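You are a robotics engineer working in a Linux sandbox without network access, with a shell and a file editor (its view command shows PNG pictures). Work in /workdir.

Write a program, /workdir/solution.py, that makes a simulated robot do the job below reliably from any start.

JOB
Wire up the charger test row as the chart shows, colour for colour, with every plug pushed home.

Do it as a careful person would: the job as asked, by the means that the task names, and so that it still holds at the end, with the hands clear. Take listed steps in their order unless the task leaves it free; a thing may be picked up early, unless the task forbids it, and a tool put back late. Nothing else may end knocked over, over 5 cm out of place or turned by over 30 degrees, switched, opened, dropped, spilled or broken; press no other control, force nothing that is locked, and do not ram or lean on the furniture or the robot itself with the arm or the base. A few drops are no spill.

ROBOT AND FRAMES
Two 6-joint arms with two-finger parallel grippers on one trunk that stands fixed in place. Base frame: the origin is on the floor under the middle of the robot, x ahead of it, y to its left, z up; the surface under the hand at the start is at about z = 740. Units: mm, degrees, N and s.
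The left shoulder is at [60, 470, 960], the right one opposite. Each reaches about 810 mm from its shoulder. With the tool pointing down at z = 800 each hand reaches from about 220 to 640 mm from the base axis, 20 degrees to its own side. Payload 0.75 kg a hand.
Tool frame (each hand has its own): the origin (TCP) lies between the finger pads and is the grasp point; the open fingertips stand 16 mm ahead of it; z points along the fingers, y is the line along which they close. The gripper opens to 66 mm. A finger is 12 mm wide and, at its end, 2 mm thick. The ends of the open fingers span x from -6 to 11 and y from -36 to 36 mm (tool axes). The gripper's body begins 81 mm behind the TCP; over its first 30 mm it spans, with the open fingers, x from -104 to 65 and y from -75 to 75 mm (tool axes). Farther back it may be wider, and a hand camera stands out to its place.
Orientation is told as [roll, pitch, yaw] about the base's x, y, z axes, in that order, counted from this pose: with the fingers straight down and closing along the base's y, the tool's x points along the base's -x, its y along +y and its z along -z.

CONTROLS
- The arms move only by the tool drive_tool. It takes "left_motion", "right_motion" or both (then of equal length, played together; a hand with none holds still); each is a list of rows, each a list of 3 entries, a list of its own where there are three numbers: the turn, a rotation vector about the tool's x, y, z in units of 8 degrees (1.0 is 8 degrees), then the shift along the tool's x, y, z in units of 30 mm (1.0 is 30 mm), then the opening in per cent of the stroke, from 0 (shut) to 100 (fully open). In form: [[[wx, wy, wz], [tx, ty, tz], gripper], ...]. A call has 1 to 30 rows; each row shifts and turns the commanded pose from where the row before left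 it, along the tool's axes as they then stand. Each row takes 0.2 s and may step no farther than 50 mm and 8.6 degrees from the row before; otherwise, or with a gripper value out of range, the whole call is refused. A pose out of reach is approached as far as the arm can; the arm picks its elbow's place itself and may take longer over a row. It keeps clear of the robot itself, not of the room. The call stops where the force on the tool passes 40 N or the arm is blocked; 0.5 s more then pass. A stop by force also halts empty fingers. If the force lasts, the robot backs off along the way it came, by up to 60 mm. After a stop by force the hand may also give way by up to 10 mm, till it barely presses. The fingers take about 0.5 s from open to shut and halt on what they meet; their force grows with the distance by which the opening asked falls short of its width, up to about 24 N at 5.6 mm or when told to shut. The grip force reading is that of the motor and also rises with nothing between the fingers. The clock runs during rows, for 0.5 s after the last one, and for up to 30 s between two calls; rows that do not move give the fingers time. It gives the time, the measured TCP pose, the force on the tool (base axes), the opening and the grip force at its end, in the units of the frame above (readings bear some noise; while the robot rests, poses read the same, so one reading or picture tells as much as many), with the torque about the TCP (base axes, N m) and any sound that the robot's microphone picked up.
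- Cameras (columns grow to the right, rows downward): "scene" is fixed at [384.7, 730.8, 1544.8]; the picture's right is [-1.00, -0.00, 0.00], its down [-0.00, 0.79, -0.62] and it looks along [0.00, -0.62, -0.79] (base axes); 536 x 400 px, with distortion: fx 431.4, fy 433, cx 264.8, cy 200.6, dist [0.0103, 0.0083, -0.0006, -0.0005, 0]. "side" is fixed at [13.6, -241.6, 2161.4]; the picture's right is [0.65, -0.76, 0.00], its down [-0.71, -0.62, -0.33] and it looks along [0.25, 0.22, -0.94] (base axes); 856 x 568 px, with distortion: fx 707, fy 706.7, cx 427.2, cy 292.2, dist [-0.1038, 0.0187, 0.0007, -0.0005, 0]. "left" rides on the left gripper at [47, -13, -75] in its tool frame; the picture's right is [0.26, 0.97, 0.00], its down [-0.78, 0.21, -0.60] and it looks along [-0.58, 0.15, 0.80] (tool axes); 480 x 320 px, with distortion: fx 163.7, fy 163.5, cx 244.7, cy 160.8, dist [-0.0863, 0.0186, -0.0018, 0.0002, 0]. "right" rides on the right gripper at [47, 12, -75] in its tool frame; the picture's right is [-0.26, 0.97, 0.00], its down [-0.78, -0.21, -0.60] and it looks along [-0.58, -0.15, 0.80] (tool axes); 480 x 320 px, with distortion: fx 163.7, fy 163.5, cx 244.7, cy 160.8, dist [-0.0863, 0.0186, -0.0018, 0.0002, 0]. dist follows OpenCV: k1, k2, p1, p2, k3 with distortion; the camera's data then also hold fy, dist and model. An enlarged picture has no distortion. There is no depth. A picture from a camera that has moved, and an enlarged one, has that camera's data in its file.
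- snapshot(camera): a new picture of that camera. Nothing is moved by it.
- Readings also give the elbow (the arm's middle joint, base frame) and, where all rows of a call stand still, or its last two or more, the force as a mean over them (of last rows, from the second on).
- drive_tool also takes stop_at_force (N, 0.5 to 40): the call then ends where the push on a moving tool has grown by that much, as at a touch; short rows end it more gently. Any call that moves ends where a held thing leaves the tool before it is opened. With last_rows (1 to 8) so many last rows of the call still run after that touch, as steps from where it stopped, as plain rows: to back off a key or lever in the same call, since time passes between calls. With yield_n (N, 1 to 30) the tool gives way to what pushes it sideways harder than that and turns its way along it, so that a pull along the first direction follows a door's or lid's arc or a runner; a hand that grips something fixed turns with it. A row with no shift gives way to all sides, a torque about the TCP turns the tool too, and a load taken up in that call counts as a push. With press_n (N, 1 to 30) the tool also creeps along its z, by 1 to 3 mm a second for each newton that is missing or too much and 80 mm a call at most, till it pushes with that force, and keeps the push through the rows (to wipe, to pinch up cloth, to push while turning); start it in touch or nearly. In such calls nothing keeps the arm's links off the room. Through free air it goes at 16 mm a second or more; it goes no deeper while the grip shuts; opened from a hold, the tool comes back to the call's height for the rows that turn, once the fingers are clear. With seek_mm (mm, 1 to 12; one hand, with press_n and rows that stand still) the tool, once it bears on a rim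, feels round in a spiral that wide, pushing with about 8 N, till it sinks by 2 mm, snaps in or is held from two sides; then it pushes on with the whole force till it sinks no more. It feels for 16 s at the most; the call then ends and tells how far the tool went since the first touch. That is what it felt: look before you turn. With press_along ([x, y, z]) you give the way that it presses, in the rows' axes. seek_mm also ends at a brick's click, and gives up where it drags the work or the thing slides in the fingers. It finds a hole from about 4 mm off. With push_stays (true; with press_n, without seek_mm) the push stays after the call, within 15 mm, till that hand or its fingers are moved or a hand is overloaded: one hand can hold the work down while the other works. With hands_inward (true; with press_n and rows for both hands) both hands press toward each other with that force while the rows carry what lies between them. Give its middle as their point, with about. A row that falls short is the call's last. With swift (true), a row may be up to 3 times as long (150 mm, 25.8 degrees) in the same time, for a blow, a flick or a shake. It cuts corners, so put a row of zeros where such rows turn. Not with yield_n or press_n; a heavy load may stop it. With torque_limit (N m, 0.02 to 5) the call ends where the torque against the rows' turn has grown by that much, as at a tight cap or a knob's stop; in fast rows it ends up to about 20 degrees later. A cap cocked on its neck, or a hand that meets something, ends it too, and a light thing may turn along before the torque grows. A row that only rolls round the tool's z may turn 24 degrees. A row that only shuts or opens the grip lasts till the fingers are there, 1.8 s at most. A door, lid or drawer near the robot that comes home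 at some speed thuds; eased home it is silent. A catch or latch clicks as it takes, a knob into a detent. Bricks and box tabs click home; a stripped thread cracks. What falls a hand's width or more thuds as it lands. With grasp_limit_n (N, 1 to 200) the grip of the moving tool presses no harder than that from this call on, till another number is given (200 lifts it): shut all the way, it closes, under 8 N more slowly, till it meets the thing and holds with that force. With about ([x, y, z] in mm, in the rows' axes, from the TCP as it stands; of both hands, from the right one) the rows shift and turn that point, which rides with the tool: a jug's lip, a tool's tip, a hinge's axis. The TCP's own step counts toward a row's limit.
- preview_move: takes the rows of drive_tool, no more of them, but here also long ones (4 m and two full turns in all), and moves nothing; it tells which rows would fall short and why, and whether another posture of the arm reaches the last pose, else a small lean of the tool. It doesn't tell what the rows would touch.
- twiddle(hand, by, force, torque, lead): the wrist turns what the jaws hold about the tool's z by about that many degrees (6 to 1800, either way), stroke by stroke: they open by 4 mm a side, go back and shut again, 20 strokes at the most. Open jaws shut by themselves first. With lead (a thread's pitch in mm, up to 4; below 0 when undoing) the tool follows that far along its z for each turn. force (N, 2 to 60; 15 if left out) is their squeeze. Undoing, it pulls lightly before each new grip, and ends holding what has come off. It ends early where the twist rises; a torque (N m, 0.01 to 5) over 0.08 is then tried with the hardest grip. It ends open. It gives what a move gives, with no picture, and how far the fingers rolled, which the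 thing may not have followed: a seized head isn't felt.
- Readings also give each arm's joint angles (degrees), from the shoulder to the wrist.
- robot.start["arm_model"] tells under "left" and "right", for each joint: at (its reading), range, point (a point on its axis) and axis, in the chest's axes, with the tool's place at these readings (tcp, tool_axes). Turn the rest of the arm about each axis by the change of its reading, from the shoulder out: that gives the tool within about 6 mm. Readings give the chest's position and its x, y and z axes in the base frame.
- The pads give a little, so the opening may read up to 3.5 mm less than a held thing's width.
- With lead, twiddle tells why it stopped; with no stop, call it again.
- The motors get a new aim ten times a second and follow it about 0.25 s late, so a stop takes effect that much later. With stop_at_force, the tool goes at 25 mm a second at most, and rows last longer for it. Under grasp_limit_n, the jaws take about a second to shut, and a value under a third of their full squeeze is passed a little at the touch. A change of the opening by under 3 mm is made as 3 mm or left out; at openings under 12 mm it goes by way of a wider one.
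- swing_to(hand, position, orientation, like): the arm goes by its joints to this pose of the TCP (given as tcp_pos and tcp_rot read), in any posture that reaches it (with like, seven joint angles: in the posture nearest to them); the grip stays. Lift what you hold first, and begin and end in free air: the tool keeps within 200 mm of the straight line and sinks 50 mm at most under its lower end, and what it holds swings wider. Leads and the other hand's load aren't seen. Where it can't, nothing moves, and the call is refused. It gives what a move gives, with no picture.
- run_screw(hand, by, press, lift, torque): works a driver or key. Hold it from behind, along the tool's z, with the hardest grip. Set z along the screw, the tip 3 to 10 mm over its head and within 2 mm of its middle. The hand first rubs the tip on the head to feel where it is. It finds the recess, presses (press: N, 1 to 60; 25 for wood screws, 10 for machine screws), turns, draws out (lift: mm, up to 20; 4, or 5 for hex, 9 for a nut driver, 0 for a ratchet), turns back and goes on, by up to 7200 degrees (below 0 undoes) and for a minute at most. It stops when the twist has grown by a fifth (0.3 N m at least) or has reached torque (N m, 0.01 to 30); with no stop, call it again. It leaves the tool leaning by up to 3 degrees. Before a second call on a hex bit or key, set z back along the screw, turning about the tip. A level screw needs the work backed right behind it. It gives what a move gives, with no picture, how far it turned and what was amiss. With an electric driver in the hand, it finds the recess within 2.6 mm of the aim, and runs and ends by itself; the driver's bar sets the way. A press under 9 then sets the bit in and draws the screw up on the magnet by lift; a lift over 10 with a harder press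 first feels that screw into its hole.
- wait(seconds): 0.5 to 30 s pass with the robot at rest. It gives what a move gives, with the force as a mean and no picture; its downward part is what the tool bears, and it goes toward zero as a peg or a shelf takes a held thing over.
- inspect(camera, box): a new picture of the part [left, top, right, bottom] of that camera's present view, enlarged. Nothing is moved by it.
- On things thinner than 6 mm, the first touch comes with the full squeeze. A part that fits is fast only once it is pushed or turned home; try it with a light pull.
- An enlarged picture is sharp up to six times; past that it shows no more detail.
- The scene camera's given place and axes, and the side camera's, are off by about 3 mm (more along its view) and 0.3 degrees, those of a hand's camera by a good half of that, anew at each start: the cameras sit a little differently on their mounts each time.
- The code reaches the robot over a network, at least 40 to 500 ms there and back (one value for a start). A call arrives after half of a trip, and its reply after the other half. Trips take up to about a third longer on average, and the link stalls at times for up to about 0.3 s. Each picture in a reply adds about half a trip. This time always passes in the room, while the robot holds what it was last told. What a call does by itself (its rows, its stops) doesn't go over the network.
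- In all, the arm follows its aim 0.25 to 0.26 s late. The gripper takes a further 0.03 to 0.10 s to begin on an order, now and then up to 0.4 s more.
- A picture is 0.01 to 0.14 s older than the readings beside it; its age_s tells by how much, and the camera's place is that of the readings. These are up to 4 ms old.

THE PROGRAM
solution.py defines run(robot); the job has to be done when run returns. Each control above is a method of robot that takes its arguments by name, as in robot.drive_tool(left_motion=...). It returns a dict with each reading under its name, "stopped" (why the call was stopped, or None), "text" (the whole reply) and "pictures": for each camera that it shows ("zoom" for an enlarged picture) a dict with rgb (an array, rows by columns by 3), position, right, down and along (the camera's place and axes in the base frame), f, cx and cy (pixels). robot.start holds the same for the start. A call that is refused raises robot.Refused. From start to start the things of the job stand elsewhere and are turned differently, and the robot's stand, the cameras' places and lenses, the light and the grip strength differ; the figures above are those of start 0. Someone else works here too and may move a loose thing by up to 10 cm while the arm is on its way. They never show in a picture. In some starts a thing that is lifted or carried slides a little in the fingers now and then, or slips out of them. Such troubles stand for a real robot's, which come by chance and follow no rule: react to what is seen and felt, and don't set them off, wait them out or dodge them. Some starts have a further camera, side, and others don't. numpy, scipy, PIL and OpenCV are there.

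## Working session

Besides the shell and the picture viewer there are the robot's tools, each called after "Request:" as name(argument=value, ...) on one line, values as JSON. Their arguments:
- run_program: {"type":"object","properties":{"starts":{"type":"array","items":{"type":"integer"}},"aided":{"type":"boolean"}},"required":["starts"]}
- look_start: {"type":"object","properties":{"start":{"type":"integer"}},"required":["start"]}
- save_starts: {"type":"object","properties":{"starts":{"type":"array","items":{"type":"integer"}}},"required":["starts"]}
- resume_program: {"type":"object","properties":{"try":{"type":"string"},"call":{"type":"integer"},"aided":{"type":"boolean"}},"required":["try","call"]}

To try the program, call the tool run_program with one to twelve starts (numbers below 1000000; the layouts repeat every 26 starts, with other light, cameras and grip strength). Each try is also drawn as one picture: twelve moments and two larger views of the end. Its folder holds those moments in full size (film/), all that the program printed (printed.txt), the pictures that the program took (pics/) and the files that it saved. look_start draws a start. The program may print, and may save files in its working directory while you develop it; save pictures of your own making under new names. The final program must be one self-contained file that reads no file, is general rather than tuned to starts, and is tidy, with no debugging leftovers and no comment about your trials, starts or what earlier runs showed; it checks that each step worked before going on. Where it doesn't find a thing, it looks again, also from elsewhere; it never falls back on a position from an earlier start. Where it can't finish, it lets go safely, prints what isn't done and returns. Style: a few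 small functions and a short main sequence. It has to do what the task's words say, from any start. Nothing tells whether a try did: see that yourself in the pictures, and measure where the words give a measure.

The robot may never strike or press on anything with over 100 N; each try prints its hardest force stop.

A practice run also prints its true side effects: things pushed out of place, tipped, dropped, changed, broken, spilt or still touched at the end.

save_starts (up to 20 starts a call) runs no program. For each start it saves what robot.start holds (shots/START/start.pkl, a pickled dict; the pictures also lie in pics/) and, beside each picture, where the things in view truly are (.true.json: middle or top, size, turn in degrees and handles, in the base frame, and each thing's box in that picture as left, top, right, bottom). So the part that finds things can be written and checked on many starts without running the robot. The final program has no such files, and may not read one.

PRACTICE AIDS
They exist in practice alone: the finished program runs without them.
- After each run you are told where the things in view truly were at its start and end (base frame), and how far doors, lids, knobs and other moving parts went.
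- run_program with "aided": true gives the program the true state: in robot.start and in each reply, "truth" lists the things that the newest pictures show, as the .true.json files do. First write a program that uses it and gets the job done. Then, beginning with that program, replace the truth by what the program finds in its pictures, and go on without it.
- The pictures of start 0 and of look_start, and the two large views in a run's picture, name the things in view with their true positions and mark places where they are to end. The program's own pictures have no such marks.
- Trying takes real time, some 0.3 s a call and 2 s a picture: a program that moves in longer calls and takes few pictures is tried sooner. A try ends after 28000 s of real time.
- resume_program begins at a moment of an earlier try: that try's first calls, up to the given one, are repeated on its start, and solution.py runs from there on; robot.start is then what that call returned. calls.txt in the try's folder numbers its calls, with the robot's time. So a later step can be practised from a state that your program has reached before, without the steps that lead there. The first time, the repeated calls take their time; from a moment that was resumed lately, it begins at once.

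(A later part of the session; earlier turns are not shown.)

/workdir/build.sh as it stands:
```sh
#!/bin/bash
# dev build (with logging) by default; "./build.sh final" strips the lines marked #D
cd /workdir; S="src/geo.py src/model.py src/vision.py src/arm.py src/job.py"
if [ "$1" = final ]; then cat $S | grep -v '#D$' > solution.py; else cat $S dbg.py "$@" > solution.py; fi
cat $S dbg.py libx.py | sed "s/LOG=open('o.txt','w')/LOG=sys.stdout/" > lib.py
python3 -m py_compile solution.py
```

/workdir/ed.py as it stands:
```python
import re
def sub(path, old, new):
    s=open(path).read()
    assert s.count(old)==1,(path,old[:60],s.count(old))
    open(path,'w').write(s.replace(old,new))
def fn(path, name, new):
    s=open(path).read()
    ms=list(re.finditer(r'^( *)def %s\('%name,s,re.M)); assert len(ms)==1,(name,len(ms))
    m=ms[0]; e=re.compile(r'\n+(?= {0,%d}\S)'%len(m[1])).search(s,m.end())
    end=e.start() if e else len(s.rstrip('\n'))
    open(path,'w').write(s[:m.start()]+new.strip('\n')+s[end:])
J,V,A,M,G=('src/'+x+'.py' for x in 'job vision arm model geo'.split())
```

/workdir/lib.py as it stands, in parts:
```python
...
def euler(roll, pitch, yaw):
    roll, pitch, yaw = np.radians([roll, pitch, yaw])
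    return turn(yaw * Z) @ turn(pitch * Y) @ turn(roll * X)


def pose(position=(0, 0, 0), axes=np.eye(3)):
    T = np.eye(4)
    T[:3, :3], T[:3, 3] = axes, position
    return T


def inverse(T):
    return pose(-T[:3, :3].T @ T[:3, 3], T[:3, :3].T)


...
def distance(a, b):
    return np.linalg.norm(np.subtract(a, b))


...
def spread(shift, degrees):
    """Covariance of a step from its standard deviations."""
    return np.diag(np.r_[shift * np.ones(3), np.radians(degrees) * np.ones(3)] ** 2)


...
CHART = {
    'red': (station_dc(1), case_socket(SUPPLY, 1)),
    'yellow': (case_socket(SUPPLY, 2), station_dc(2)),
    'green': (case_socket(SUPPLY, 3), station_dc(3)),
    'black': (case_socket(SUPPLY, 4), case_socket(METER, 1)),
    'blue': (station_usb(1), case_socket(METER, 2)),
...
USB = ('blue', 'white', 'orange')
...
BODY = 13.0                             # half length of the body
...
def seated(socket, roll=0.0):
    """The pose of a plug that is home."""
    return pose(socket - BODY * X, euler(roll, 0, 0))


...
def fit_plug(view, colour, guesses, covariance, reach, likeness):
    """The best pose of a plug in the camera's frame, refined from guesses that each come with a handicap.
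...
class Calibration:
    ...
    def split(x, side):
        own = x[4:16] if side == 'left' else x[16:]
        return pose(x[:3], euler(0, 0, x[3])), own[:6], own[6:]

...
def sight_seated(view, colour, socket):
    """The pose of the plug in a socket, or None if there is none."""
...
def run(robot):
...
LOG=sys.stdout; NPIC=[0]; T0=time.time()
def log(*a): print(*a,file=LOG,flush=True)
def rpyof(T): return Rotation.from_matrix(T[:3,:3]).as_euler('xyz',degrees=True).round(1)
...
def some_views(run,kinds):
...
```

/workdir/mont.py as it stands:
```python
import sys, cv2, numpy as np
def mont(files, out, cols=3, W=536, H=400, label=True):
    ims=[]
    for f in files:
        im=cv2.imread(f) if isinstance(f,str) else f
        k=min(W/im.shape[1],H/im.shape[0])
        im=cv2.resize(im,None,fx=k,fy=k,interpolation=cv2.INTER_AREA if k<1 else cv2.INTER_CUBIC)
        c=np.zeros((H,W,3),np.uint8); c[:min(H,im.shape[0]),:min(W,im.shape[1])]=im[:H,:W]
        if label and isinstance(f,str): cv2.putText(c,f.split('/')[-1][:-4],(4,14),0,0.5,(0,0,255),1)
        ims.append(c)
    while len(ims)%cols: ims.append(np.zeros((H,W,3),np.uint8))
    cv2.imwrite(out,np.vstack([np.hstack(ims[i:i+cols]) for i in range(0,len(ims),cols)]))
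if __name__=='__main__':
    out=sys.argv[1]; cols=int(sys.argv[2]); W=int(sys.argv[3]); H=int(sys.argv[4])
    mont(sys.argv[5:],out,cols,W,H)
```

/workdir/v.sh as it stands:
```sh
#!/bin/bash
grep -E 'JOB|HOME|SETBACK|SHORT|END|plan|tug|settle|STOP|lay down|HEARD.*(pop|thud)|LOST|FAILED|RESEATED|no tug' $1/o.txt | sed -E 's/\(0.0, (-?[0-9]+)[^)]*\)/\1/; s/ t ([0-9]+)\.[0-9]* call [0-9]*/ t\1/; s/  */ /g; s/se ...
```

```bash
cd /workdir && cat mp.py | head -30; python3 mp.py runs/033_start11 22 31 3; ./v.sh runs/033_start58 180 | sed -n 2,75p
```

```text
"""mp.py run first last [cols]: the map before each job"""
from lib import *
import re
run,a,b=sys.argv[1],int(sys.argv[2]),int(sys.argv[3]); cols=int(sys.argv[4]) if len(sys.argv)>4 else 3
jobs=[re.match(r'JOB (\w+) \(0.0, ([-\d.]+).*?\) (\[.*?\]|False).* try (\d+) t (\d+).* call (\d+)',l) for l in open(run+'/o.txt') if l.startswith('JOB')]
Vs=load_views(run); bench=Bench(Vs[0].rec['row']); ims=[]; k=0
for i,m in enumerate(jobs[:b+1]):
    n=int(m[6]); bench.stale[:]=True
    while k<len(Vs) and Vs[k].rec['n']<=n:
        if Vs[k].rec['tag'][0] in('survey',): bench.paint(Vs[k],Vs[k].rec['row'],BOXES)
        k+=1
    if i<a: continue
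    pal=np.array([TONES[c][::-1] for c in LEADS]+[TONES['wood'][::-1]*0.75],np.uint8); im=pal[bench.cells].copy(); im[bench.stale&(bench.cells==BARE)]=(75,105,120); im[~bench.open]=(40,60,70)
    px=lambda x,y:(int((606-y)/1.5),int((120-x)/1.5))
    for c in LEADS:
        for s in CHART[c]: cv2.circle(im,px(6,s[1]),4,tuple(map(int,TONES[c][::-1])),-1)
    if m[3]!='False': cv2.circle(im,px(*map(float,m[3][1:-1].split()[:2])),16,(255,0,255),1)
    im=im[68:270,50:760].copy(); cv2.putText(im,f'{i} {m[1]} {float(m[2]):.0f} t{m[5]}'+' A'*('ASIDE' in m[0]),(3,195),0,0.55,(255,255,255),1); ims.append(cv2.copyMakeBorder(im,1,1,1,1,0))
while len(ims)%cols: ims.append(ims[0]*0)
cv2.imwrite('m.png',np.vstack([np.hstack(ims[i:i+cols]) for i in range(0,len(ims),cols)]))
orange -219 [-143 -370 -90] ('HOIST', 'R', '[-60 -159 90]')#0 t105|insert R 0 (39, 0) r -0 cl 0 0|SETBACK the plug has shifted in the fingers|lay down [-100 -300 -60] tw 1
orange -219 [-103 -289 -10] None#1 t262|insert R 1 (35, 0) r 0 cl 0 2|settle 0|lay down [-100 -320 -60] tw 0
orange -219 [-100 -305 -30] None#2 t394|insert R 1 (39, 0) r 0 cl 0 0|settle -0|lay down [-100 -340 -60] tw -0
orange -219 [-98 -324 -40] None#3 t532|insert R 1 (39, 0) r 0 cl 0 0|settle -0|lay down [-160 -320 -90] tw -0
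orange -346 [-137 -455 -40] None#0 t642|stage R 1 (5, -12) r 0 cl 0 0|lay down [-100 -380 -60] tw -1
orange -346 [-101 -377 -20] None#1 t754|stage R 1 (5, -12) r 0 cl 0 0|lay down [-100 -380 -60] tw -2
orange -346 [-102 -380 -20] None#2 t862|stage R 1 (5, -12) r 0 cl 0 0|lay down [-160 -400 -90] tw -3
red 219 [-113 178 -130] ('HOIST', 'L', '[-60 163 -90]')#0 t974|insert L 0 (30, 0) r 2 cl 0 0|HOME
red 346 False None#0 t1063
red 346 [-59 456 60] None#0 t1069|insert L 0 (20, 0) r -3 cl 0 0|HOME
yellow 179 [-125 -263 -110] ('HOIST', 'R', '[-60 277 80]')#0 t1216|stage R 0 (20, 0) r 1 cl 5 0|SETBACK outer another lead has come up with the plug
yellow 179 [-113 -269 -100] ('HOIST', 'R', '[-75 282 90]')#1 t1336|stage R 0 (20, 0) r -7 cl 26 0|tug yellow [-101 -197 72] R 0 by [0 60 0]
yellow 179 [-122 -209 -100] ('HOIST', 'R', '[-75 242 90]')#2 t1414|insert R 1 (30, 0) r -5 cl 0 0|HOME
yellow 27 False None#0 t1601
yellow 27 [-90 -75 -60] None#0 t1613|insert R 0 (30, 0) r 2 cl 0 0|HOME
black 99 [-42 239 90] ('HOIST', 'L', '[-165 409 90]')#0 t1744|stage L 4 (35, -22) r -16 cl 0 0|lay down [-160 400 60] tw -3
black -99 [-157 404 50] ('HOIST', 'L', '[-165 -129 -90]')#0 t1887|stage L 0 (20, 0) r 0 cl 0 0|lay down [-140 0 -30] tw 1
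black 99 [-138 -6 -30] ('HOIST', 'R', '[-75 169 90]')#1 t2012|insert R 0 (30, 7) r 15 cl 0 0|settle 0|STOP force|STOP force|STOP force|STOP force|STOP force|STOP force|STOP force|F
black 99 [-79 7 -40] None#2 t2320|insert L 0 (35, 0) r 1 cl 3 0|settle -0|SETBACK the plug has shifted in the fingers|lay down [-140 180 30] tw -1
black -99 [-23 -103 -30] None#1 t2486|insert R 0 (30, 0) r -2 cl 0 0|settle -0|SETBACK the plug has shifted in the fingers|lay down [-100 -100 0] tw 3
black -99 [-99 -108 -20] None#2 t2622|insert R 0 (30, 0) r -1 cl 0 0|HOME
black 99 [-135 180 60] None#3 t2727|insert L 0 (30, 0) r 0 cl 0 0|SETBACK the plug has shifted in the fingers|lay down [-100 120 0] tw 0
black 99 [-100 125 40] None#4 t2844|insert L 0 (35, 0) r 6 cl 4 0|SETBACK the plug has shifted in the fingers|lay down [-160 40 -90] tw -1
black 99 [-132 54 -60] None#5 t2964|insert L 1 (30, -17) r -35 cl 0 0|settle -0|STOP force|HOME
white -179 [-95 399 90] ('HOIST', 'L', '[-119 -121 -80]')#0 t3316|stage L 0 (20, 0) r 0 cl 0 0|lay down [-100 120 30] tw -0
white -27 [-98 116 30] ('HOIST', 'R', '[-75 46 90]')#0 t3454|insert R 0 (30, 0) r 1 cl 0 0|HOME
white -179 False None#1 t3560
white -179 [-90 -293 -70] None#1 t3566|insert R 0 (39, 0) r -0 cl 0 0|HOME
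blue -139 [-251 271 90] ('HOIST', 'L', '[-168 -133 -100]')#0 t3737|stage L 0 (20, 12) r 0 cl 0 2|lay down [-180 -40 -90] tw 4
blue 292 [-56 497 40] None#0 t3897|insert L 0 (30, 0) r -1 cl 0 2|HOME
blue -139 [-178 -67 -110] None#1 t4020|insert R 1 (20, 0) r -1 cl 0 0|HOME
orange -219 [-123 -263 -60] ('HOIST', 'R', '[-60 -159 90]')#4 t4194|insert R 1 (39, 0) r 0 cl 0 3|settle 1|SHORT ["would meet the robot's body; short by 15 mm and 8 degrees)"]|SETB
orange -346 [-4 -449 -40] ('HOIST', 'R', '[-55 -421 -70]')#3 t4360|insert R 2 (20, 0) r -0 cl 0 0|HOME
orange -219 False None#5 t4449
orange -219 [-185 -144 120] None#5 t4454|turn R 5 (10, 32) r 89 cl 13 1|lay down [-100 -200 60] tw -57
orange -219 [-105 -176 130] None#6 t4510|stage R 0 (20, -12) r 61 cl 5 0|lay down [-100 -200 60] tw -89
orange -219 [-107 -181 120] None#7 t4573|stage R 0 (20, -12) r 61 cl 0 0|lay down [-160 -200 90] tw 88
orange -219 [-191 -198 140] None#8 t4628|turn R 3 (10, 32) r 85 cl 7 0|lay down [-120 -140 90] tw -55
orange -219 [-118 -143 120] None#9 t4685|stage R 0 (20, -12) r 67 cl 3 4|SETBACK outer the fingers are empty
orange -219 [-129 -143 120] None#10 t4723|turn R 2 (0, 24) r 54 cl 7 4|tug orange [-98 -212 60] R 0 by [-0 -80 0]|STOP force|
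orange -219 [-131 -139 130] None#11 t4751|turn R 3 (0, 24) r 57 cl 8 3|tug orange [-116 -236 54] R 0 by [-0 -60 0]
orange -219 [-152 -161 140] None#12 t4796|turn R 3 (0, 32) r 84 cl 0 0|lay down [-100 -200 90] tw -52
orange -219 [-99 -198 120] None#13 t4853|stage R 2 (35, 22) r 49 cl 0 0|lay down [-100 -440 -90] tw -26
green 139 [-198 -255 -80] ('HOIST', 'R', '[-57 212 80]')#0 t4974|stage R 0 (20, -12) r -2 cl 2 0|lay down [-200 220 90] tw -0
END 11 {'green': [139, (0, -292, 29)], 'orange': [(0, -219, 33)]} real 3044
```

```bash
cd /workdir && for r in runs/033* runs/031*; do awk -v R=${r:10} '/^JOB/{j=$0; h=""; k=""} /^  plan/{k=$2" "$3} /hoisted/{h=$0} /lay down/{if(j~/HOIST/ && k~/stage/){sub(/.*HOIST/,"",j); sub(/ try.*/,"",j); print R,k,j,"|",h,"|",$0}}' $r/o.txt; done | sed -E 's/([0-9])\.[0-9]*/\1/g; s/  */ /g; s/\[ /[/g; s/ \]/]/g; s/\] \[-?[0-9]+ -?[0-9]+ -?[0-9]+\] \|/] |/g' | cut -c1-170
```

```text
tart11 stage left ', 'left', '[-90 163 6] [0 0 -90]') | hoisted [-92 183 108] [-2 -13 -90] | lay down [-100 180 8] [-0 0 -60] twist -2
tart11 stage left ', 'left', '[-208 -225 6] [0 0 -110]') | hoisted [-204 -207 107] [1 -46 -111] | lay down [-200 -60 7] [0 -0 90] twist 1
tart11 stage right ', 'right', '[-207 181 6] [0 0 110]') | hoisted [-200 163 101] [-0 -31 90] | lay down [-200 80 7] [0 -0 60] twist 0
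tart11 stage right ', 'right', '[-52 123 6] [0 0 80]') | hoisted [-56 107 105] [0 -30 79] | lay down [-200 80 7] [-0 -0 90] twist -0
tart11 stage right ', 'right', '[-52 123 6] [0 0 80]') | hoisted [-56 108 112] [-1 -10 80] | lay down [-100 100 8] [-0 0 60] twist -0
tart11 stage left ', 'left', '[-127 -183 6] [0 0 -80]') | hoisted [-128 -167 112] [0 -11 -80] | lay down [-100 -120 8] [-0 0 -30] twist -0
tart11 stage left ', 'left', '[-127 -183 6] [0 0 -80]') | hoisted [-126 -168 106] [-0 -11 -80] | lay down [-100 -120 7] [-0 0 -30] twist -0
tart11 stage right ', 'right', '[-135 181 6] [0 0 90]') | hoisted [-129 171 107] [1 -41 90] | lay down [-100 -40 7] [0 0 -30] twist 1
tart11 stage left ', 'left', '[-135 -222 6] [0 0 -90]') | hoisted [-127 -214 108] [-0 -41 -90] | lay down [-160 -160 7] [-0 0 -60] twist -0
tart52 stage left ', 'left', '[-135 -189 6] [0 0 -90]') | hoisted [-134 -173 108] [-0 -31 -70] | lay down [-120 -80 7] [0 0 -30] twist -0
tart52 stage left ', 'left', '[-225 -241 6] [0 0 -100]') | hoisted [-221 -223 106] [0 -32 -80] | lay down [-100 -20 7] [0 0 0] twist -0
tart52 stage right ', 'right', '[-150 201 6] [0 0 90]') | hoisted [-144 192 110] [-0 -41 90] | lay down [-100 0 7] [0 0 0] twist 0
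tart52 stage left ', 'left', '[-165 -202 6] [0 0 -90]') | hoisted [-159 -189 102] [1 -40 -91] | lay down [-220 -120 8] [-0 -0 -90] twist 0
tart53 stage right ', 'right', '[-261 236 6] [0 0 120]') | hoisted [-251 218 102] [-0 -32 100] | lay down [-100 40 7] [0 0 0] twist 0
tart53 stage right ', 'right', '[-157 223 6] [0 0 100]') | hoisted [-149 208 118] [0 -32 79] | lay down [-100 0 7] [-0 0 -30] twist 0
tart53 stage right ', 'right', '[-75 66 6] [0 0 90]') | hoisted [-73 48 116] [-1 -48 89] | lay down [-140 -40 7] [-0 0 90] twist -1
tart54 stage right ', 'right', '[-60 -159 6] [0 0 90]') | hoisted [-59 -175 110] [-11 -0 90] | lay down [-160 -260 7] [-0 0 90] twist -11
tart54 stage right ', 'right', '[-177 221 6] [0 0 110]') | hoisted [-244 -354 370] [-0 -39 69] | lay down [-200 20 7] [0 0 60] twist -1
tart54 stage left ', 'left', '[-150 -169 6] [0 0 -90]') | hoisted [-149 -159 110] [1 -31 -90] | lay down [-160 -120 7] [-0 0 -60] twist 0
tart54 stage left ', 'left', '[-180 -246 6] [0 0 -90]') | hoisted [-179 -232 113] [-0 -33 -70] | lay down [-160 -80 9] [0 0 0] twist -1
tart54 stage right ', 'right', '[-120 201 6] [0 0 90]') | hoisted [-116 190 108] [-1 -41 90] | lay down [-160 120 7] [-0 -0 90] twist -0
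tart54 stage left ', 'left', '[-135 -202 6] [0 0 -90]') | hoisted [-133 -192 98] [-1 -25 -89] | lay down [-140 -160 7] [-0 0 -60] twist -1
tart55 stage right ', 'right', '[-75 237 6] [0 0 80]') | hoisted [-78 220 109] [0 -47 80] | lay down [-100 40 8] [0 0 -30] twist 0
tart55 stage right ', 'right', '[-115 -163 6] [0 0 100]') | hoisted [-110 -180 114] [0 -14 101] | lay down [-120 -180 9] [-0 0 90] twist 1
tart55 stage left ', 'left', '[-253 -205 6] [0 0 -110]') | hoisted [-244 -191 108] [0 -47 -91] | lay down [-120 20 8] [0 0 0] twist -1
tart57 stage left ', 'left', '[-60 143 6] [0 0 -90]') | hoisted [-57 160 114] [1 -13 -90] | lay down [-100 160 7] [-0 -0 -90] twist 0
tart57 stage right ', 'right', '[-60 -159 6] [0 0 90]') | hoisted [-56 -174 111] [4 -14 90] | lay down [-100 -140 7] [0 0 90] twist 4
tart57 stage left ', 'left', '[-62 -165 6] [0 0 -70]') | hoisted [-64 -153 113] [0 -11 -69] | lay down [-100 -100 7] [-0 -0 -60] twist 0
tart57 stage left ', 'left', '[-75 -42 6] [0 0 -90]') | hoisted [-71 -26 121] [-0 -33 -90] | lay down [-100 20 7] [0 0 -90] twist -1
tart57 stage left ', 'left', '[-164 -321 6] [0 0 -80]') | hoisted [-164 -303 103] [0 -31 -80] | lay down [-120 -140 7] [0 0 0] twist -0
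tart57 stage right ', 'right', '[-182 112 6] [0 0 100]') | hoisted [-174 98 107] [0 -26 79] | lay down [-180 0 7] [0 0 30] twist 0
tart57 stage left ', 'left', '[-120 -202 6] [0 0 -90]') | hoisted [-114 -186 104] [0 -6 -89] | lay down [-120 -200 7] [-0 -0 -60] twist 0
tart58 stage left ', 'left', '[-165 409 6] [0 0 90]') | hoisted [-159 393 115] [-5 -10 90] | lay down [-160 400 7] [-0 -0 60] twist -3
tart58 stage left ', 'left', '[-165 -129 6] [0 0 -90]') | hoisted [-161 -108 106] [1 -45 -90] | lay down [-140 0 7] [-0 -0 -30] twist 1
tart58 stage left ', 'left', '[-119 -121 6] [0 0 -80]') | hoisted [-123 -102 107] [-0 -32 -80] | lay down [-100 120 8] [0 0 30] twist -0
tart58 stage left ', 'left', '[-168 -133 6] [0 0 -100]') | hoisted [-163 -118 108] [4 -41 -99] | lay down [-180 -40 7] [0 -0 -90] twist 4
tart58 stage right ', 'right', '[-57 212 6] [0 0 80]') | hoisted [-53 201 108] [-0 -26 80] | lay down [-200 220 7] [-0 0 90] twist -0
tart59 stage right ', 'right', '[-261 196 6] [0 0 120]') | hoisted [-251 180 104] [-1 -46 101] | lay down [-100 -20 7] [0 0 0] twist -0
tart59 stage right ', 'right', '[-254 156 6] [0 0 120]') | hoisted [-245 145 107] [0 -31 100] | lay down [-100 -20 7] [0 0 0] twist 0
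tart59 stage left ', 'left', '[-233 -199 6] [0 0 -120]') | hoisted [-222 -181 103] [0 -12 -100] | lay down [-140 -80 8] [0 0 0] twist 0
tart59 stage left ', 'left', '[-75 123 6] [0 0 -90]') | hoisted [-77 145 108] [0 -13 -90] | lay down [-100 120 8] [-0 0 -90] twist 0
tart59 stage right ', 'right', '[-167 152 6] [0 0 100]') | hoisted [-160 139 105] [-0 -26 80] | lay down [-160 40 7] [-0 0 30] twist -0
tart59 stage left ', 'left', '[-120 -202 6] [0 0 -90]') | hoisted [-115 -188 103] [0 -26 -69] | lay down [-120 -80 7] [0 0 0] twist 0
tart61 stage left ', 'left', '[-89 -281 6] [0 0 -80]') | hoisted [-89 -263 109] [-0 -47 -81] | lay down [-100 -80 7] [-0 0 30] twist -1
tart61 stage right ', 'right', '[-252 141 6] [0 0 110]') | hoisted [-246 126 108] [-0 -32 90] | lay down [-120 -20 7] [0 -0 30] twist 0
tart65 stage right ', 'right', '[-75 26 6] [0 0 90]') | hoisted [-70 12 121] [-0 -33 90] | lay down [-100 -40 7] [0 0 90] twist 0
tart65 stage right ', 'right', '[-135 209 6] [0 0 90]') | hoisted [-131 193 114] [-0 -31 90] | lay down [-100 80 7] [0 0 0] twist 0
tart65 stage right ', 'right', '[-239 277 6] [0 0 100]') | hoisted [-236 259 104] [-1 -46 100] | lay down [-160 100 7] [0 0 0] twist -0
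tart65 stage right ', 'right', '[-135 201 6] [0 0 90]') | hoisted [-132 191 104] [-0 -6 89] | lay down [-160 200 7] [-0 0 60] twist -0
tart67 stage right ', 'right', '[-60 -159 6] [0 0 90]') | hoisted [-61 -175 112] [5 -14 90] | lay down [-100 -180 7] [0 0 90] twist 6
tart67 stage right ', 'right', '[-194 297 6] [0 0 100]') | hoisted [-190 278 98] [-0 -46 100] | lay down [-100 100 7] [0 0 0] twist -0
tart67 stage right ', 'right', '[-135 189 6] [0 0 90]') | hoisted [-135 173 111] [-3 -11 90] | lay down [-100 120 7] [0 0 30] twist -2
tart67 stage left ', 'left', '[-213 -213 6] [0 0 -100]') | hoisted [-207 -203 106] [4 -41 -99] | lay down [-200 80 7] [-0 -0 90] twist 4
tart69 stage right ', 'right', '[-75 222 6] [0 0 90]') | hoisted [-75 203 101] [-0 -32 70] | lay down [-120 40 7] [-0 -0 -30] twist -0
tart69 stage right ', 'right', '[-60 -159 6] [0 0 90]') | hoisted [-59 -177 112] [4 -14 90] | lay down [-180 -160 7] [0 0 90] twist 4
tart69 stage right ', 'right', '[-112 203 6] [0 0 80]') | hoisted [-114 188 111] [0 -31 80] | lay down [-100 120 7] [0 0 30] twist 0
tart69 stage right ', 'right', '[-61 65 6] [0 0 70]') | hoisted [-66 52 118] [0 -49 69] | lay down [-100 -80 7] [0 0 -90] twist 0
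tart69 stage right ', 'right', '[-135 201 6] [0 0 90]') | hoisted [-131 189 108] [0 -26 90] | lay down [-180 160 7] [0 0 90] twist 0
tart69 stage right ', 'right', '[-135 201 6] [0 0 90]') | hoisted [-128 189 106] [0 -26 89] | lay down [-200 160 7] [0 0 90] twist 0
tart69 stage left ', 'left', '[-228 -173 6] [0 0 -100]') | hoisted [-222 -163 108] [-0 -41 -80] | lay down [-240 -80 7] [0 0 -60] twist -0
tart10 stage left ', 'left', '[-150 -321 6] [0 0 -100]') | hoisted [-147 -302 104] [-0 -32 -80] | lay down [-120 -160 8] [0 0 0] twist -0
tart10 stage left ', 'left', '[-75 456 6] [0 0 90]') | hoisted [-70 434 111] [0 -13 90] | lay down [-100 440 7] [0 0 90] twist 1
tart10 stage right ', 'right', '[-182 152 6] [0 0 100]') | hoisted [-171 145 109] [-0 -41 100] | lay down [-120 -0 7] [-0 0 30] twist 0
tart12 stage right ', 'right', '[-135 162 6] [0 0 90]') | hoisted [-133 146 110] [-0 -47 90] | lay down [-240 -120 7] [0 -0 -90] twist 0
tart12 stage right ', 'right', '[-60 -159 6] [0 0 90]') | hoisted [-58 -177 111] [0 -13 90] | lay down [-100 -180 7] [-0 0 90] twist 1
tart12 stage right ', 'right', '[-254 156 6] [0 0 120]') | hoisted [-246 142 102] [-1 -30 100] | lay down [-160 0 7] [0 0 0] twist -1
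tart12 stage left ', 'left', '[-268 -205 6] [0 0 -110]') | hoisted [-257 -185 105] [-0 -31 -90] | lay down [-240 -80 7] [0 0 0] twist -1
tart14 stage right ', 'right', '[-60 -159 6] [0 0 90]') | hoisted [-59 -174 116] [1 -14 90] | lay down [-100 -180 7] [-0 -0 90] twist 1
tart14 stage left ', 'left', '[-52 -163 6] [0 0 -80]') | hoisted [-50 -150 120] [0 -31 -61] | lay down [-100 -120 7] [-0 -0 -60] twist -0
tart14 stage left ', 'left', '[-74 -201 6] [0 0 -80]') | hoisted [-73 -183 114] [-0 -32 -60] | lay down [-120 -120 8] [0 0 0] twist -1
tart14 stage left ', 'left', '[-75 -42 6] [0 0 -90]') | hoisted [-73 -26 116] [-0 -48 -90] | lay down [-100 140 7] [-0 -0 90] twist -0
tart16 stage right ', 'right', '[-61 -365 6] [0 0 -70]') | hoisted [-66 -343 109] [-0 -11 -70] | lay down [-100 -380 8] [0 0 -60] twist -1
tart16 stage right ', 'right', '[-180 342 6] [0 0 90]') | hoisted [-181 333 97] [4 -40 90] | lay down [-160 240 7] [-0 0 30] twist 4
tart18 stage right ', 'right', '[-120 222 6] [0 0 90]') | hoisted [-122 203 106] [-1 -32 90] | lay down [-100 120 7] [0 -0 60] twist -1
tart18 stage left ', 'left', '[-52 -163 6] [0 0 -80]') | hoisted [-53 -148 111] [0 -45 -81] | lay down [-120 -80 7] [0 -0 -90] twist -0
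tart18 stage right ', 'right', '[-105 209 6] [0 0 90]') | hoisted [-104 194 104] [0 -45 90] | lay down [-100 -20 7] [-0 0 -60] twist 0
tart18 stage right ', 'right', '[-75 66 6] [0 0 90]') | | lay down [-100 0 7] [0 0 0] twist 1
tart18 stage right ', 'right', '[-135 201 6] [0 0 90]') | hoisted [-128 193 107] [-1 -26 90] | lay down [-180 140 7] [0 -0 90] twist -0
tart18 stage left ', 'left', '[-120 -202 6] [0 0 -90]') | hoisted [-119 -196 111] [1 -41 -90] | lay down [-100 0 7] [0 0 30] twist 1
tart19 stage right ', 'right', '[-194 257 6] [0 0 100]') | hoisted [-190 240 105] [-1 -47 100] | lay down [-100 80 8] [0 0 0] twist -0
tart19 stage right ', 'right', '[-105 209 6] [0 0 90]') | hoisted [-102 194 127] [0 -32 91] | lay down [-180 160 7] [0 0 90] twist 1
tart19 stage left ', 'left', '[-240 -201 6] [0 0 -100]') | hoisted [-234 -179 100] [0 -46 -80] | lay down [-180 60 8] [-0 0 60] twist -0
tart19 stage right ', 'right', '[-120 201 6] [0 0 90]') | hoisted [-115 188 101] [1 -25 89] | lay down [-180 140 7] [0 0 90] twist 1
tart19 stage left ', 'left', '[-228 -173 6] [0 0 -100]') | hoisted [-223 -163 108] [-0 -26 -79] | lay down [-220 -0 7] [-0 0 30] twist -0
tart4 stage right ', 'right', '[-60 -159 6] [0 0 90]') | hoisted [-63 -175 109] [0 -14 90] | lay down [-100 -180 7] [-0 0 90] twist 0
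tart4 stage left ', 'left', '[-65 148 6] [0 0 -80]') | hoisted [-65 163 119] [-0 -15 -80] | lay down [-100 100 7] [-0 -0 -60] twist -1
tart4 stage right ', 'right', '[-52 203 6] [0 0 80]') | hoisted [-55 191 117] [3 -46 80] | lay down [-100 120 7] [-0 0 60] twist 3
tart4 stage right ', 'right', '[-75 26 6] [0 0 90]') | | lay down [-200 20 9] [0 -0 -60] twist -0
tart4 stage right ', 'right', '[-90 177 6] [0 0 80]') | hoisted [-91 157 109] [0 -32 80] | lay down [-100 40 7] [-0 0 -30] twist 0
tart4 stage right ', 'right', '[-135 201 6] [0 0 90]') | hoisted [-133 194 107] [1 -26 90] | lay down [-180 140 7] [0 -0 90] twist 1
tart4 stage left ', 'left', '[-228 -173 6] [0 0 -100]') | hoisted [-224 -160 105] [0 -26 -80] | lay down [-200 -60 7] [-0 -0 -30] twist 0
tart8 stage right ', 'right', '[-75 222 6] [0 0 90]') | hoisted [-75 202 102] [0 -32 70] | lay down [-100 80 7] [0 0 0] twist 0
tart8 stage right ', 'right', '[-75 66 6] [0 0 90]') | hoisted [-72 51 117] [-0 -49 90] | lay down [-100 -80 7] [-0 -0 -90] twist -0
```

```bash
cd /workdir && grep -n -B6 -A3 'LOST' runs/033_start11/o.txt | cut -c1-160 | grep -vE 'HEARD' | head -50; grep -h LOST runs/03[13]*/o.txt | wc -l; grep -c LOST runs/03[13]*/o.txt | tr '\n' ' '
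```

```text
1608-    [d457]
1609-CHECK yellow (0.0, 27.0, 29.9) 48 0.94 [-0.63 -0.78  1.7 ] [-8.4  2.   1.7]
1610-CHECK white (0.0, -27.0, 68.0) 10 0.19 [-4.45 -4.61 -0.  ] [-0.4 -0.1 -5.6]
1611-  look [-14. -27.  68.] left
1612-    [d458]
1613-CHECK white (0.0, -27.0, 68.0) 9 0.16 [-2.03  0.98 -0.02] [ 0.9 -0.1  1.9]
1614:LOST white (0.0, -27.0, 68.0) False
1615-  look [-22.  199.5  33.9] left
1616-    [d459]
1617-CHECK red (0.0, 219.5, 33.9) 53 1.0 [-0.24  1.35 -0.3 ] [ 2.4  0.5 -0.3]
--
2453-    [d781]
2454-CHECK green (0.0, -292.0, 29.9) 52 0.98 [-0.24  1.    0.57] [-5.3  0.4 -2.4]
2455-CHECK orange (0.0, -346.0, 68.0) 0 0.0 [-0.  0.  0.] [0. 0. 0.]
2456-  look [ -14. -346.   68.] right
2457-    [d782]
2458-CHECK orange (0.0, -346.0, 68.0) 0 0.0 [-0.  0.  0.] [0. 0. 0.]
2459:LOST orange (0.0, -346.0, 68.0) False
2460-  look [ -22.   -166.17   33.9 ] right
2461-    [d783]
2462-CHECK black (0.0, -99.5, 33.9) 49 0.89 [-0.22 -0.02  0.23] [27.8 -1.7  0.3]
2463-CHECK white (0.0, -179.5, 33.9) 46 0.82 [-0.4  -0.17 -1.13] [ 2.6 -0.5 -1.6]
2464-CHECK orange (0.0, -219.5, 33.9) 54 0.93 [-1.56 -4.99 -0.67] [-1.5  1.3 12.1]
2465-  look [ -14.  -219.5   33.9] right
2466-    [d784]
2467-CHECK orange (0.0, -219.5, 33.9) 52 0.9 [-1.73 -4.15 -0.44] [-0.3  1.7 11.2]
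2468:LOST orange (0.0, -219.5, 33.9) -1.7
2469-  look [-22.   27.   29.9] left
2470-    [d785]
2471-CHECK yellow (0.0, 27.0, 29.9) 44 0.86 [-1.2  -0.05  2.09] [-10.7   1.5   1.3]
16
runs/031_start10/o.txt:0 runs/031_start12/o.txt:1 runs/031_start14/o.txt:0 runs/031_start16/o.txt:4 runs/031_start18/o.txt:0 runs/031_start19/o.txt:0 runs/031_start4/o.txt:0 runs/031_start8/o.txt:0 runs/033_start11/o.txt:3 runs/033_start52/o.txt:0 runs/033_start53/o.txt:1 runs/033_start54/o.txt:0 runs/033_start55/o.txt:0 runs/033_start57/o.txt:0 runs/033_start58/o.txt:0 runs/033_start59/o.txt:1 runs/033_start61/o.txt:2 runs/033_start65/o.txt:0 runs/033_start67/o.txt:1 runs/033_start69/o.txt:3 
```

```bash
cd /workdir && grep -h -B1 LOST runs/03[13]*/o.txt | grep -v '^--' | cut -c1-120; F=""; for r in runs/03[13]*; do for d in $(grep -B2 LOST $r/o.txt | grep -oE 'd[0-9]{3}'); do F="$F $(ls $r/${d}_*)"; done; done; python3 mont.py m.png 4 390 260 $F
```

```text
CHECK black (0.0, 99.5, 33.9) 42 0.81 [-1.52  2.16  1.37] [-8.6  2.2 -3.1]
LOST black (0.0, 99.5, 33.9) -1.5
CHECK orange (0.0, -346.0, 68.0) 0 0.0 [0. 0. 0.] [0. 0. 0.]
LOST orange (0.0, -346.0, 68.0) False
CHECK orange (0.0, -219.5, 33.9) 0 0.0 [0. 0. 0.] [0. 0. 0.]
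LOST orange (0.0, -219.5, 33.9) False
CHECK yellow (0.0, 179.5, 33.9) 49 0.98 [-2.09 -0.42 -1.21] [26.1  0.6  2.5]
LOST yellow (0.0, 179.5, 33.9) -2.1
CHECK orange (0.0, -346.0, 68.0) 54 0.87 [-1.99  1.27 -1.74] [-0.9 -0.7 -4.5]
LOST orange (0.0, -346.0, 68.0) -2.0
CHECK white (0.0, -27.0, 68.0) 9 0.16 [-2.03  0.98 -0.02] [ 0.9 -0.1  1.9]
LOST white (0.0, -27.0, 68.0) False
CHECK orange (0.0, -346.0, 68.0) 0 0.0 [-0.  0.  0.] [0. 0. 0.]
LOST orange (0.0, -346.0, 68.0) False
CHECK orange (0.0, -219.5, 33.9) 52 0.9 [-1.73 -4.15 -0.44] [-0.3  1.7 11.2]
LOST orange (0.0, -219.5, 33.9) -1.7
CHECK orange (0.0, -346.0, 68.0) 0 0.0 [ 0. -0.  0.] [0. 0. 0.]
LOST orange (0.0, -346.0, 68.0) False
CHECK black (0.0, 99.5, 33.9) 39 0.76 [-1.98 -0.15 -0.5 ] [-2.5  1.9  3.3]
LOST black (0.0, 99.5, 33.9) -2.0
CHECK red (0.0, 346.0, 29.9) 52 0.84 [-5.12 -2.04 -0.32] [-7.3  0.6  6. ]
LOST red (0.0, 346.0, 29.9) -5.1
CHECK red (0.0, 219.5, 33.9) 0 0.0 [-0. -0.  0.] [0. 0. 0.]
LOST red (0.0, 219.5, 33.9) False
CHECK black (0.0, -99.5, 33.9) 1 0.02 [-0.58 -0.   -0.01] [-0.1 -0.   0.1]
LOST black (0.0, -99.5, 33.9) False
CHECK orange (0.0, -346.0, 68.0) 46 0.81 [-2.11  3.71 -0.01] [ -0.3   1.7 -11.8]
LOST orange (0.0, -346.0, 68.0) -2.1
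CHECK orange (0.0, -219.5, 33.9) 0 0.0 [ 0.  0. -0.] [0. 0. 0.]
LOST orange (0.0, -219.5, 33.9) False
CHECK orange (0.0, -346.0, 68.0) 47 0.81 [-1.46  1.92 -0.67] [-3.   0.3 -6.6]
LOST orange (0.0, -346.0, 68.0) -1.5
```

View /workdir/m.png

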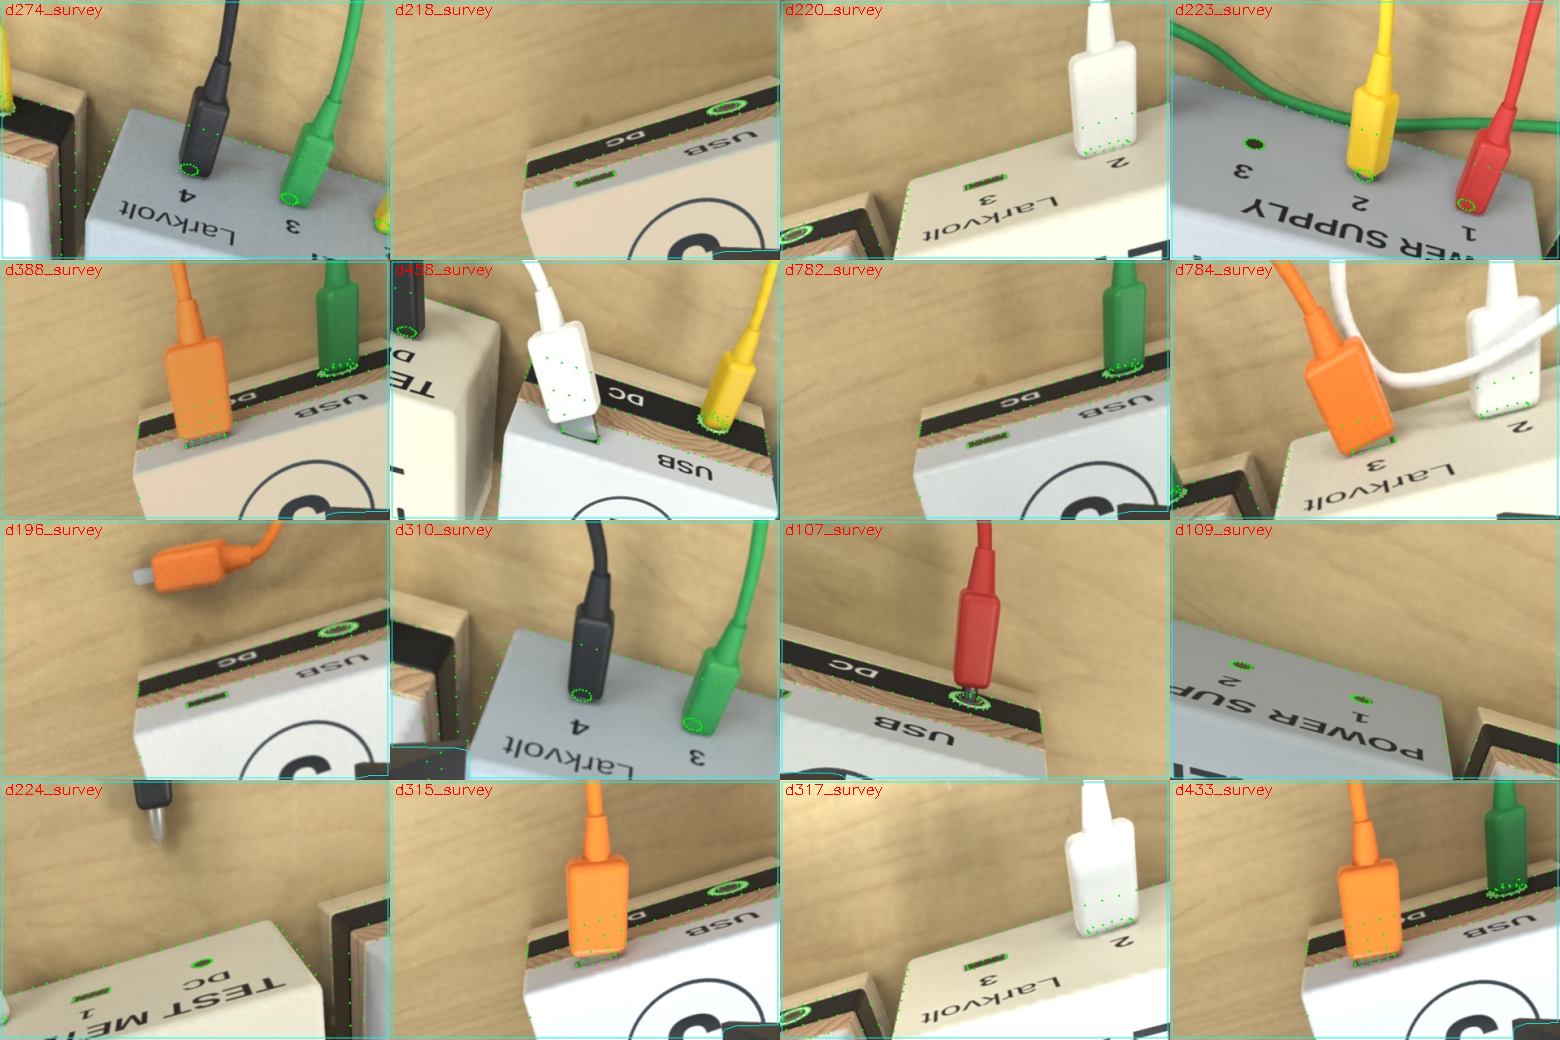

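```bash
cd /workdir && python3 - <<'E'
from ed import *
fn(J,'sight_seated','''def sight_seated(view, colour, socket):
    """The pose of the plug in a socket, be it home or hanging there askew, or None if there is none."""
    rolls = (0,) if colour in USB else (0, -30, 30)
    plugs = [(pose(-out * X) @ seated(socket, roll), 0) for out, roll in product((0, 5), rolls)]
    plugs += [(pose(socket, euler(0, pitch, yaw)) @ pose(-(BODY + 6) * X), 6)
              for pitch, yaw in product((0, -18), (0, -14, 14, -28, 28))]
    guesses = [(inverse(view.pose) @ plug, handicap) for plug, handicap in plugs]
    likeness = view.likeness(colour, ['grey'] * (colour == 'black'))
    fit = fit_plug(view, colour, guesses, spread([3, 2, 0.8], [8, 2, 4]), 3, likeness)
    log('CHECK', colour, socket, fit.found, round(fit.share, 2), (view.pose @ fit.pose)[:3, 3] - seated(socket)[:3, 3], rpyof(view.pose @ fit.pose))  #D
    return view.pose @ fit.pose if fit.found > 15 and fit.share > 0.45 else None
''')
E
./build.sh; cat > s1.py <<'E'
import lib,glob,io
from lib import *
from multiprocessing import Pool
cv2.setNumThreads(1)
def old(view, colour, socket):
    rolls = (0,) if colour in USB else (0, -30, 30)
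    guesses = [(inverse(view.pose) @ pose(-out * X) @ seated(socket, roll), 0) for out, roll in product((0, 5), rolls)]
    fit = fit_plug(view, colour, guesses, spread([3, 2, 0.8], [8, 2, 4]), 3, view.likeness(colour, ['grey'] * (colour == 'black')))
    return view.pose @ fit.pose if fit.found > 15 and fit.share > 0.45 else None
SOCK={s:c for c in CHART for s in CHART[c]}
def one(run):
    out=[]; n=0
    for V in some_views(run,('check','survey')):
        t=V.rec['tag']
        ends=t[1] if t[0]=='check' else [(c,s) for s,c in SOCK.items() if distance(np.array(s)-14*X,t[1])<0.1]
        for c,s in ends:
            lib.LOG=io.StringIO(); a=old(V,c,s); b=sight_seated(V,c,s); n+=1
            if (a is None)!=(b is None) or a is not None and distance(a[:3,3],b[:3,3])>0.3: out.append(f"{run[5:]} {V.rec['n']} {t[0]} {a is not None and (a[:3,3]-seated(s)[:3,3]).round(1)} {lib.LOG.getvalue().strip()}")
    return n,out
if __name__=='__main__':
    with Pool(2) as p: Q=p.map(one,sorted(glob.glob('runs/03[13]*')))
    print(sum(n for n,_ in Q)); print('\n'.join(sum((o for _,o in Q),[])))
E
time python3 s1.py
```

```text
393
033_start11 1774 check False CHECK white (0.0, -27.0, 68.0) 58 0.94 [-2.94 -9.82 -5.24] [ -2.7 -13.3  31.2]
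033_start11 1776 survey False CHECK white (0.0, -27.0, 68.0) 57 0.92 [-3.25 -9.31 -5.27] [ -0.9 -12.6  30.4]
real	1m15.347s
user	2m12.171s
sys	0m4.468s
```

```bash
cd /workdir && cat > p1.py <<'E'
import re,glob,sys
for run in sorted(glob.glob(sys.argv[1])):
    ev=[]; job=''; gaps=[]; state=None
    def flush():
        global gaps
        if gaps: ev.append('gaps'+str(sorted(gaps)[:3])); gaps=[]
    for l in open(run+'/o.txt'):
        if l.startswith('JOB'):
            flush(); job=' '.join(l.split()[1:4:2])+('H' if 'HOIST' in l else ''); last=''
        elif 'HEARD' in l and 'pop' in l: ev.append(f'\n   POP x{l.count("pop")} [{job} after {last}]')
        elif l.startswith('LOST'): ev.append('LOST '+' '.join(l.split()[1:6:2]))
        elif l.startswith('CHECK'):
            m=re.match(r'CHECK (\w+) \(0.0, ([-\d.]+).*?\) (\d+) \S+ \[\s*(\S+)',l)
            if int(m[3])>15: gaps.append((round(float(m[4]),1),m[1][:2]+m[2].split('.')[0]))
        elif l.strip() and not l.strip().startswith('['): last=l.split()[0]
    flush()
    print(run[5:],' '.join(ev).replace("'",''))
E
python3 p1.py 'runs/03[13]*'
```

```text
031_start10 gaps[(-1.6, re219), (-0.7, bl-99), (-0.4, re219)]
031_start12 LOST black 99.5, -1.5 gaps[(-1.7, bl99), (-1.5, bl99), (-0.3, bl-99)] gaps[(-0.3, bl-99), (-0.1, gr-292), (0.0, re346)]
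031_start14 gaps[(-1.2, ye27), (-0.7, wh-27), (-0.6, bl-99)]
031_start16 
   POP x2 [green 139.5,H after opening] LOST orange -346.0, False LOST orange -219.5, False LOST yellow 179.5, -2.1 gaps[(-2.6, ye179), (-2.1, ye179), (-0.5, ye27)] LOST orange -346.0, -2.0 gaps[(-2.0, or-346), (-2.0, or-346), (-1.0, gr139)] gaps[(-1.0, ye179), (-0.9, gr139), (-0.5, ye27)]
031_start18 gaps[(-0.5, re346), (-0.4, gr-292), (-0.3, wh-179)]
031_start19 gaps[(-2.6, bl99), (-1.1, bl99), (-0.9, re219)]
031_start4 gaps[(-2.0, bl99), (-1.0, ye179), (-0.9, or-346)]
031_start8 gaps[(-1.0, bl99), (-0.7, ye27), (-0.3, bl-99)]
033_start11 
   POP x1 [black -99.5, after insert] LOST white -27.0, False gaps[(-0.6, ye27), (-0.4, wh-179), (-0.3, bl-99)] 
   POP x1 [green -292.0, after lowered] LOST orange -346.0, False LOST orange -219.5, -1.7 gaps[(-1.7, or-219), (-1.6, or-219), (-1.2, ye27)]
033_start52 gaps[(-0.7, gr-292), (-0.6, ye179), (-0.4, wh-179)]
033_start53 
   POP x1 [white -179.5, after sight] LOST orange -346.0, False gaps[(-0.5, wh-179), (-0.2, re346), (-0.1, bl-99)] gaps[(-0.9, bl99), (-0.7, wh-179), (-0.5, re346)]
033_start54 gaps[(-1.1, or-346), (-0.9, wh-27), (-0.9, ye27)]
033_start55 gaps[(-0.6, ye179), (-0.3, gr-292), (-0.2, gr139)]
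033_start57 gaps[(-0.9, bl-99), (-0.4, wh-27), (-0.3, bl99)]
033_start58 
033_start59 LOST black 99.5, -2.0 gaps[(-2.0, bl99), (-1.3, bl99), (-0.7, re219)] gaps[(-0.6, bl-99), (-0.6, re219), (-0.5, re346)]
033_start61 
   POP x1 [black -99.5,H after rides] LOST red 346.0, -5.1 LOST red 219.5, False gaps[(-5.1, re346), (-5.0, re346), (-0.4, bl-99)] gaps[(-0.7, bl-99), (-0.6, ye27), (-0.3, gr-292)]
033_start65 gaps[(-1.0, ye27), (-0.6, wh-27), (-0.3, gr-292)]
033_start67 
   POP x1 [black -99.5, after HEARD] LOST black -99.5, False gaps[(-0.2, wh-179), (-0.1, ye179), (0.1, bl99)] gaps[(-1.0, gr-292), (-0.6, bl292), (-0.3, gr139)]
033_start69 
   POP x1 [green 139.5,H after rides] LOST orange -346.0, -2.1 LOST orange -219.5, False gaps[(-2.1, or-346), (-2.0, or-346), (-0.4, re346)] LOST orange -346.0, -1.5 gaps[(-1.5, or-346), (-1.3, or-346), (-0.4, re346)] gaps[(-0.7, or-346), (-0.5, wh-179), (-0.4, re346)]
```

```bash
cd /workdir && for r in runs/03[13]*; do awk -v R=${r:5} '/^JOB/{s=0;p="";n=0} /HEARD.*snap/{s=1} /^    p /{if(!n)p0=$0; n++; p=$0} /RESEATED/{print R,$2,$4,"snap",s,"n",n; print "   ",substr(p0,1,70); print "   ",substr(p,1,70)}' $r/o.txt; done; ls runs/033_start69/ | grep -vE '^[df][0-9]' | head -20
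```

```text
031_start12 black 99.5, snap 0 n 6
        p [12.  0.  0.] [11.19  1.06 -1.84] [-24.2  15.    3.2] 10.9
        p [27.  0.  0.] [12.24  0.98 -3.09] [-10.   -9.9   7.6] 11.1
031_start16 yellow 179.5, snap 1 n 1
        p [12.  0.  0.] [10.7   2.04 -0.06] [-21.5  20.1   1.1] 10.8
        p [12.  0.  0.] [10.7   2.04 -0.06] [-21.5  20.1   1.1] 10.8
031_start16 orange -346.0, snap 0 n 3
        p [12.  0.  0.] [ 9.48 -0.06  0.66] [-23.5   1.4   1. ] 16.8
        p [27.  0.  0.] [11.07 -0.84  0.53] [-28.    2.2   9.5] 16.8
033_start11 orange -219.5, snap 0 n 8
        p [12.  0.  0.] [ 9.99  0.62 -1.46] [-17.5  -5.1   2.6] 17.0
        p [35.  0.  0.] [14.61  2.17 -2.14] [-30.5   2.5   0.7] 17.0
033_start59 black 99.5, snap 0 n 4
        p [12.  0.  0.] [11.95  2.03 -2.23] [-30.4  19.2   5.4] 11.0
        p [27.  0.  0.] [13.19  2.49 -2.02] [-29.2   5.4   7.1] 11.0
033_start61 red 346.0, snap 0 n 6
        p [12.  0.  0.] [7.04 0.73 0.01] [-24.2   2.7   3.9] 11.0
        p [31.  0.  0.] [12.34  1.7  -0.03] [-33.3   4.1   4.6] 10.8
033_start69 orange -346.0, snap 0 n 3
        p [12.  0.  0.] [ 7.73 -0.13  1.  ] [-26.1  -3.4   3. ] 16.8
        p [25.  0.  0.] [ 8.73 -0.31 -0.44] [-30.4   0.1  -1.3] 16.8
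033_start69 orange -346.0, snap 0 n 4
        p [12.  0.  0.] [ 8.96  0.31 -0.01] [-25.7  -1.7   4.5] 16.8
        p [27.  0.  0.] [ 9.96 -0.49 -0.22] [-31.7   1.2   7.8] 16.8
calls.txt
end_scene.jpg
end_side.jpg
film
film.png
o.txt
pics
printed.txt
rec.pkl
solution.py
```

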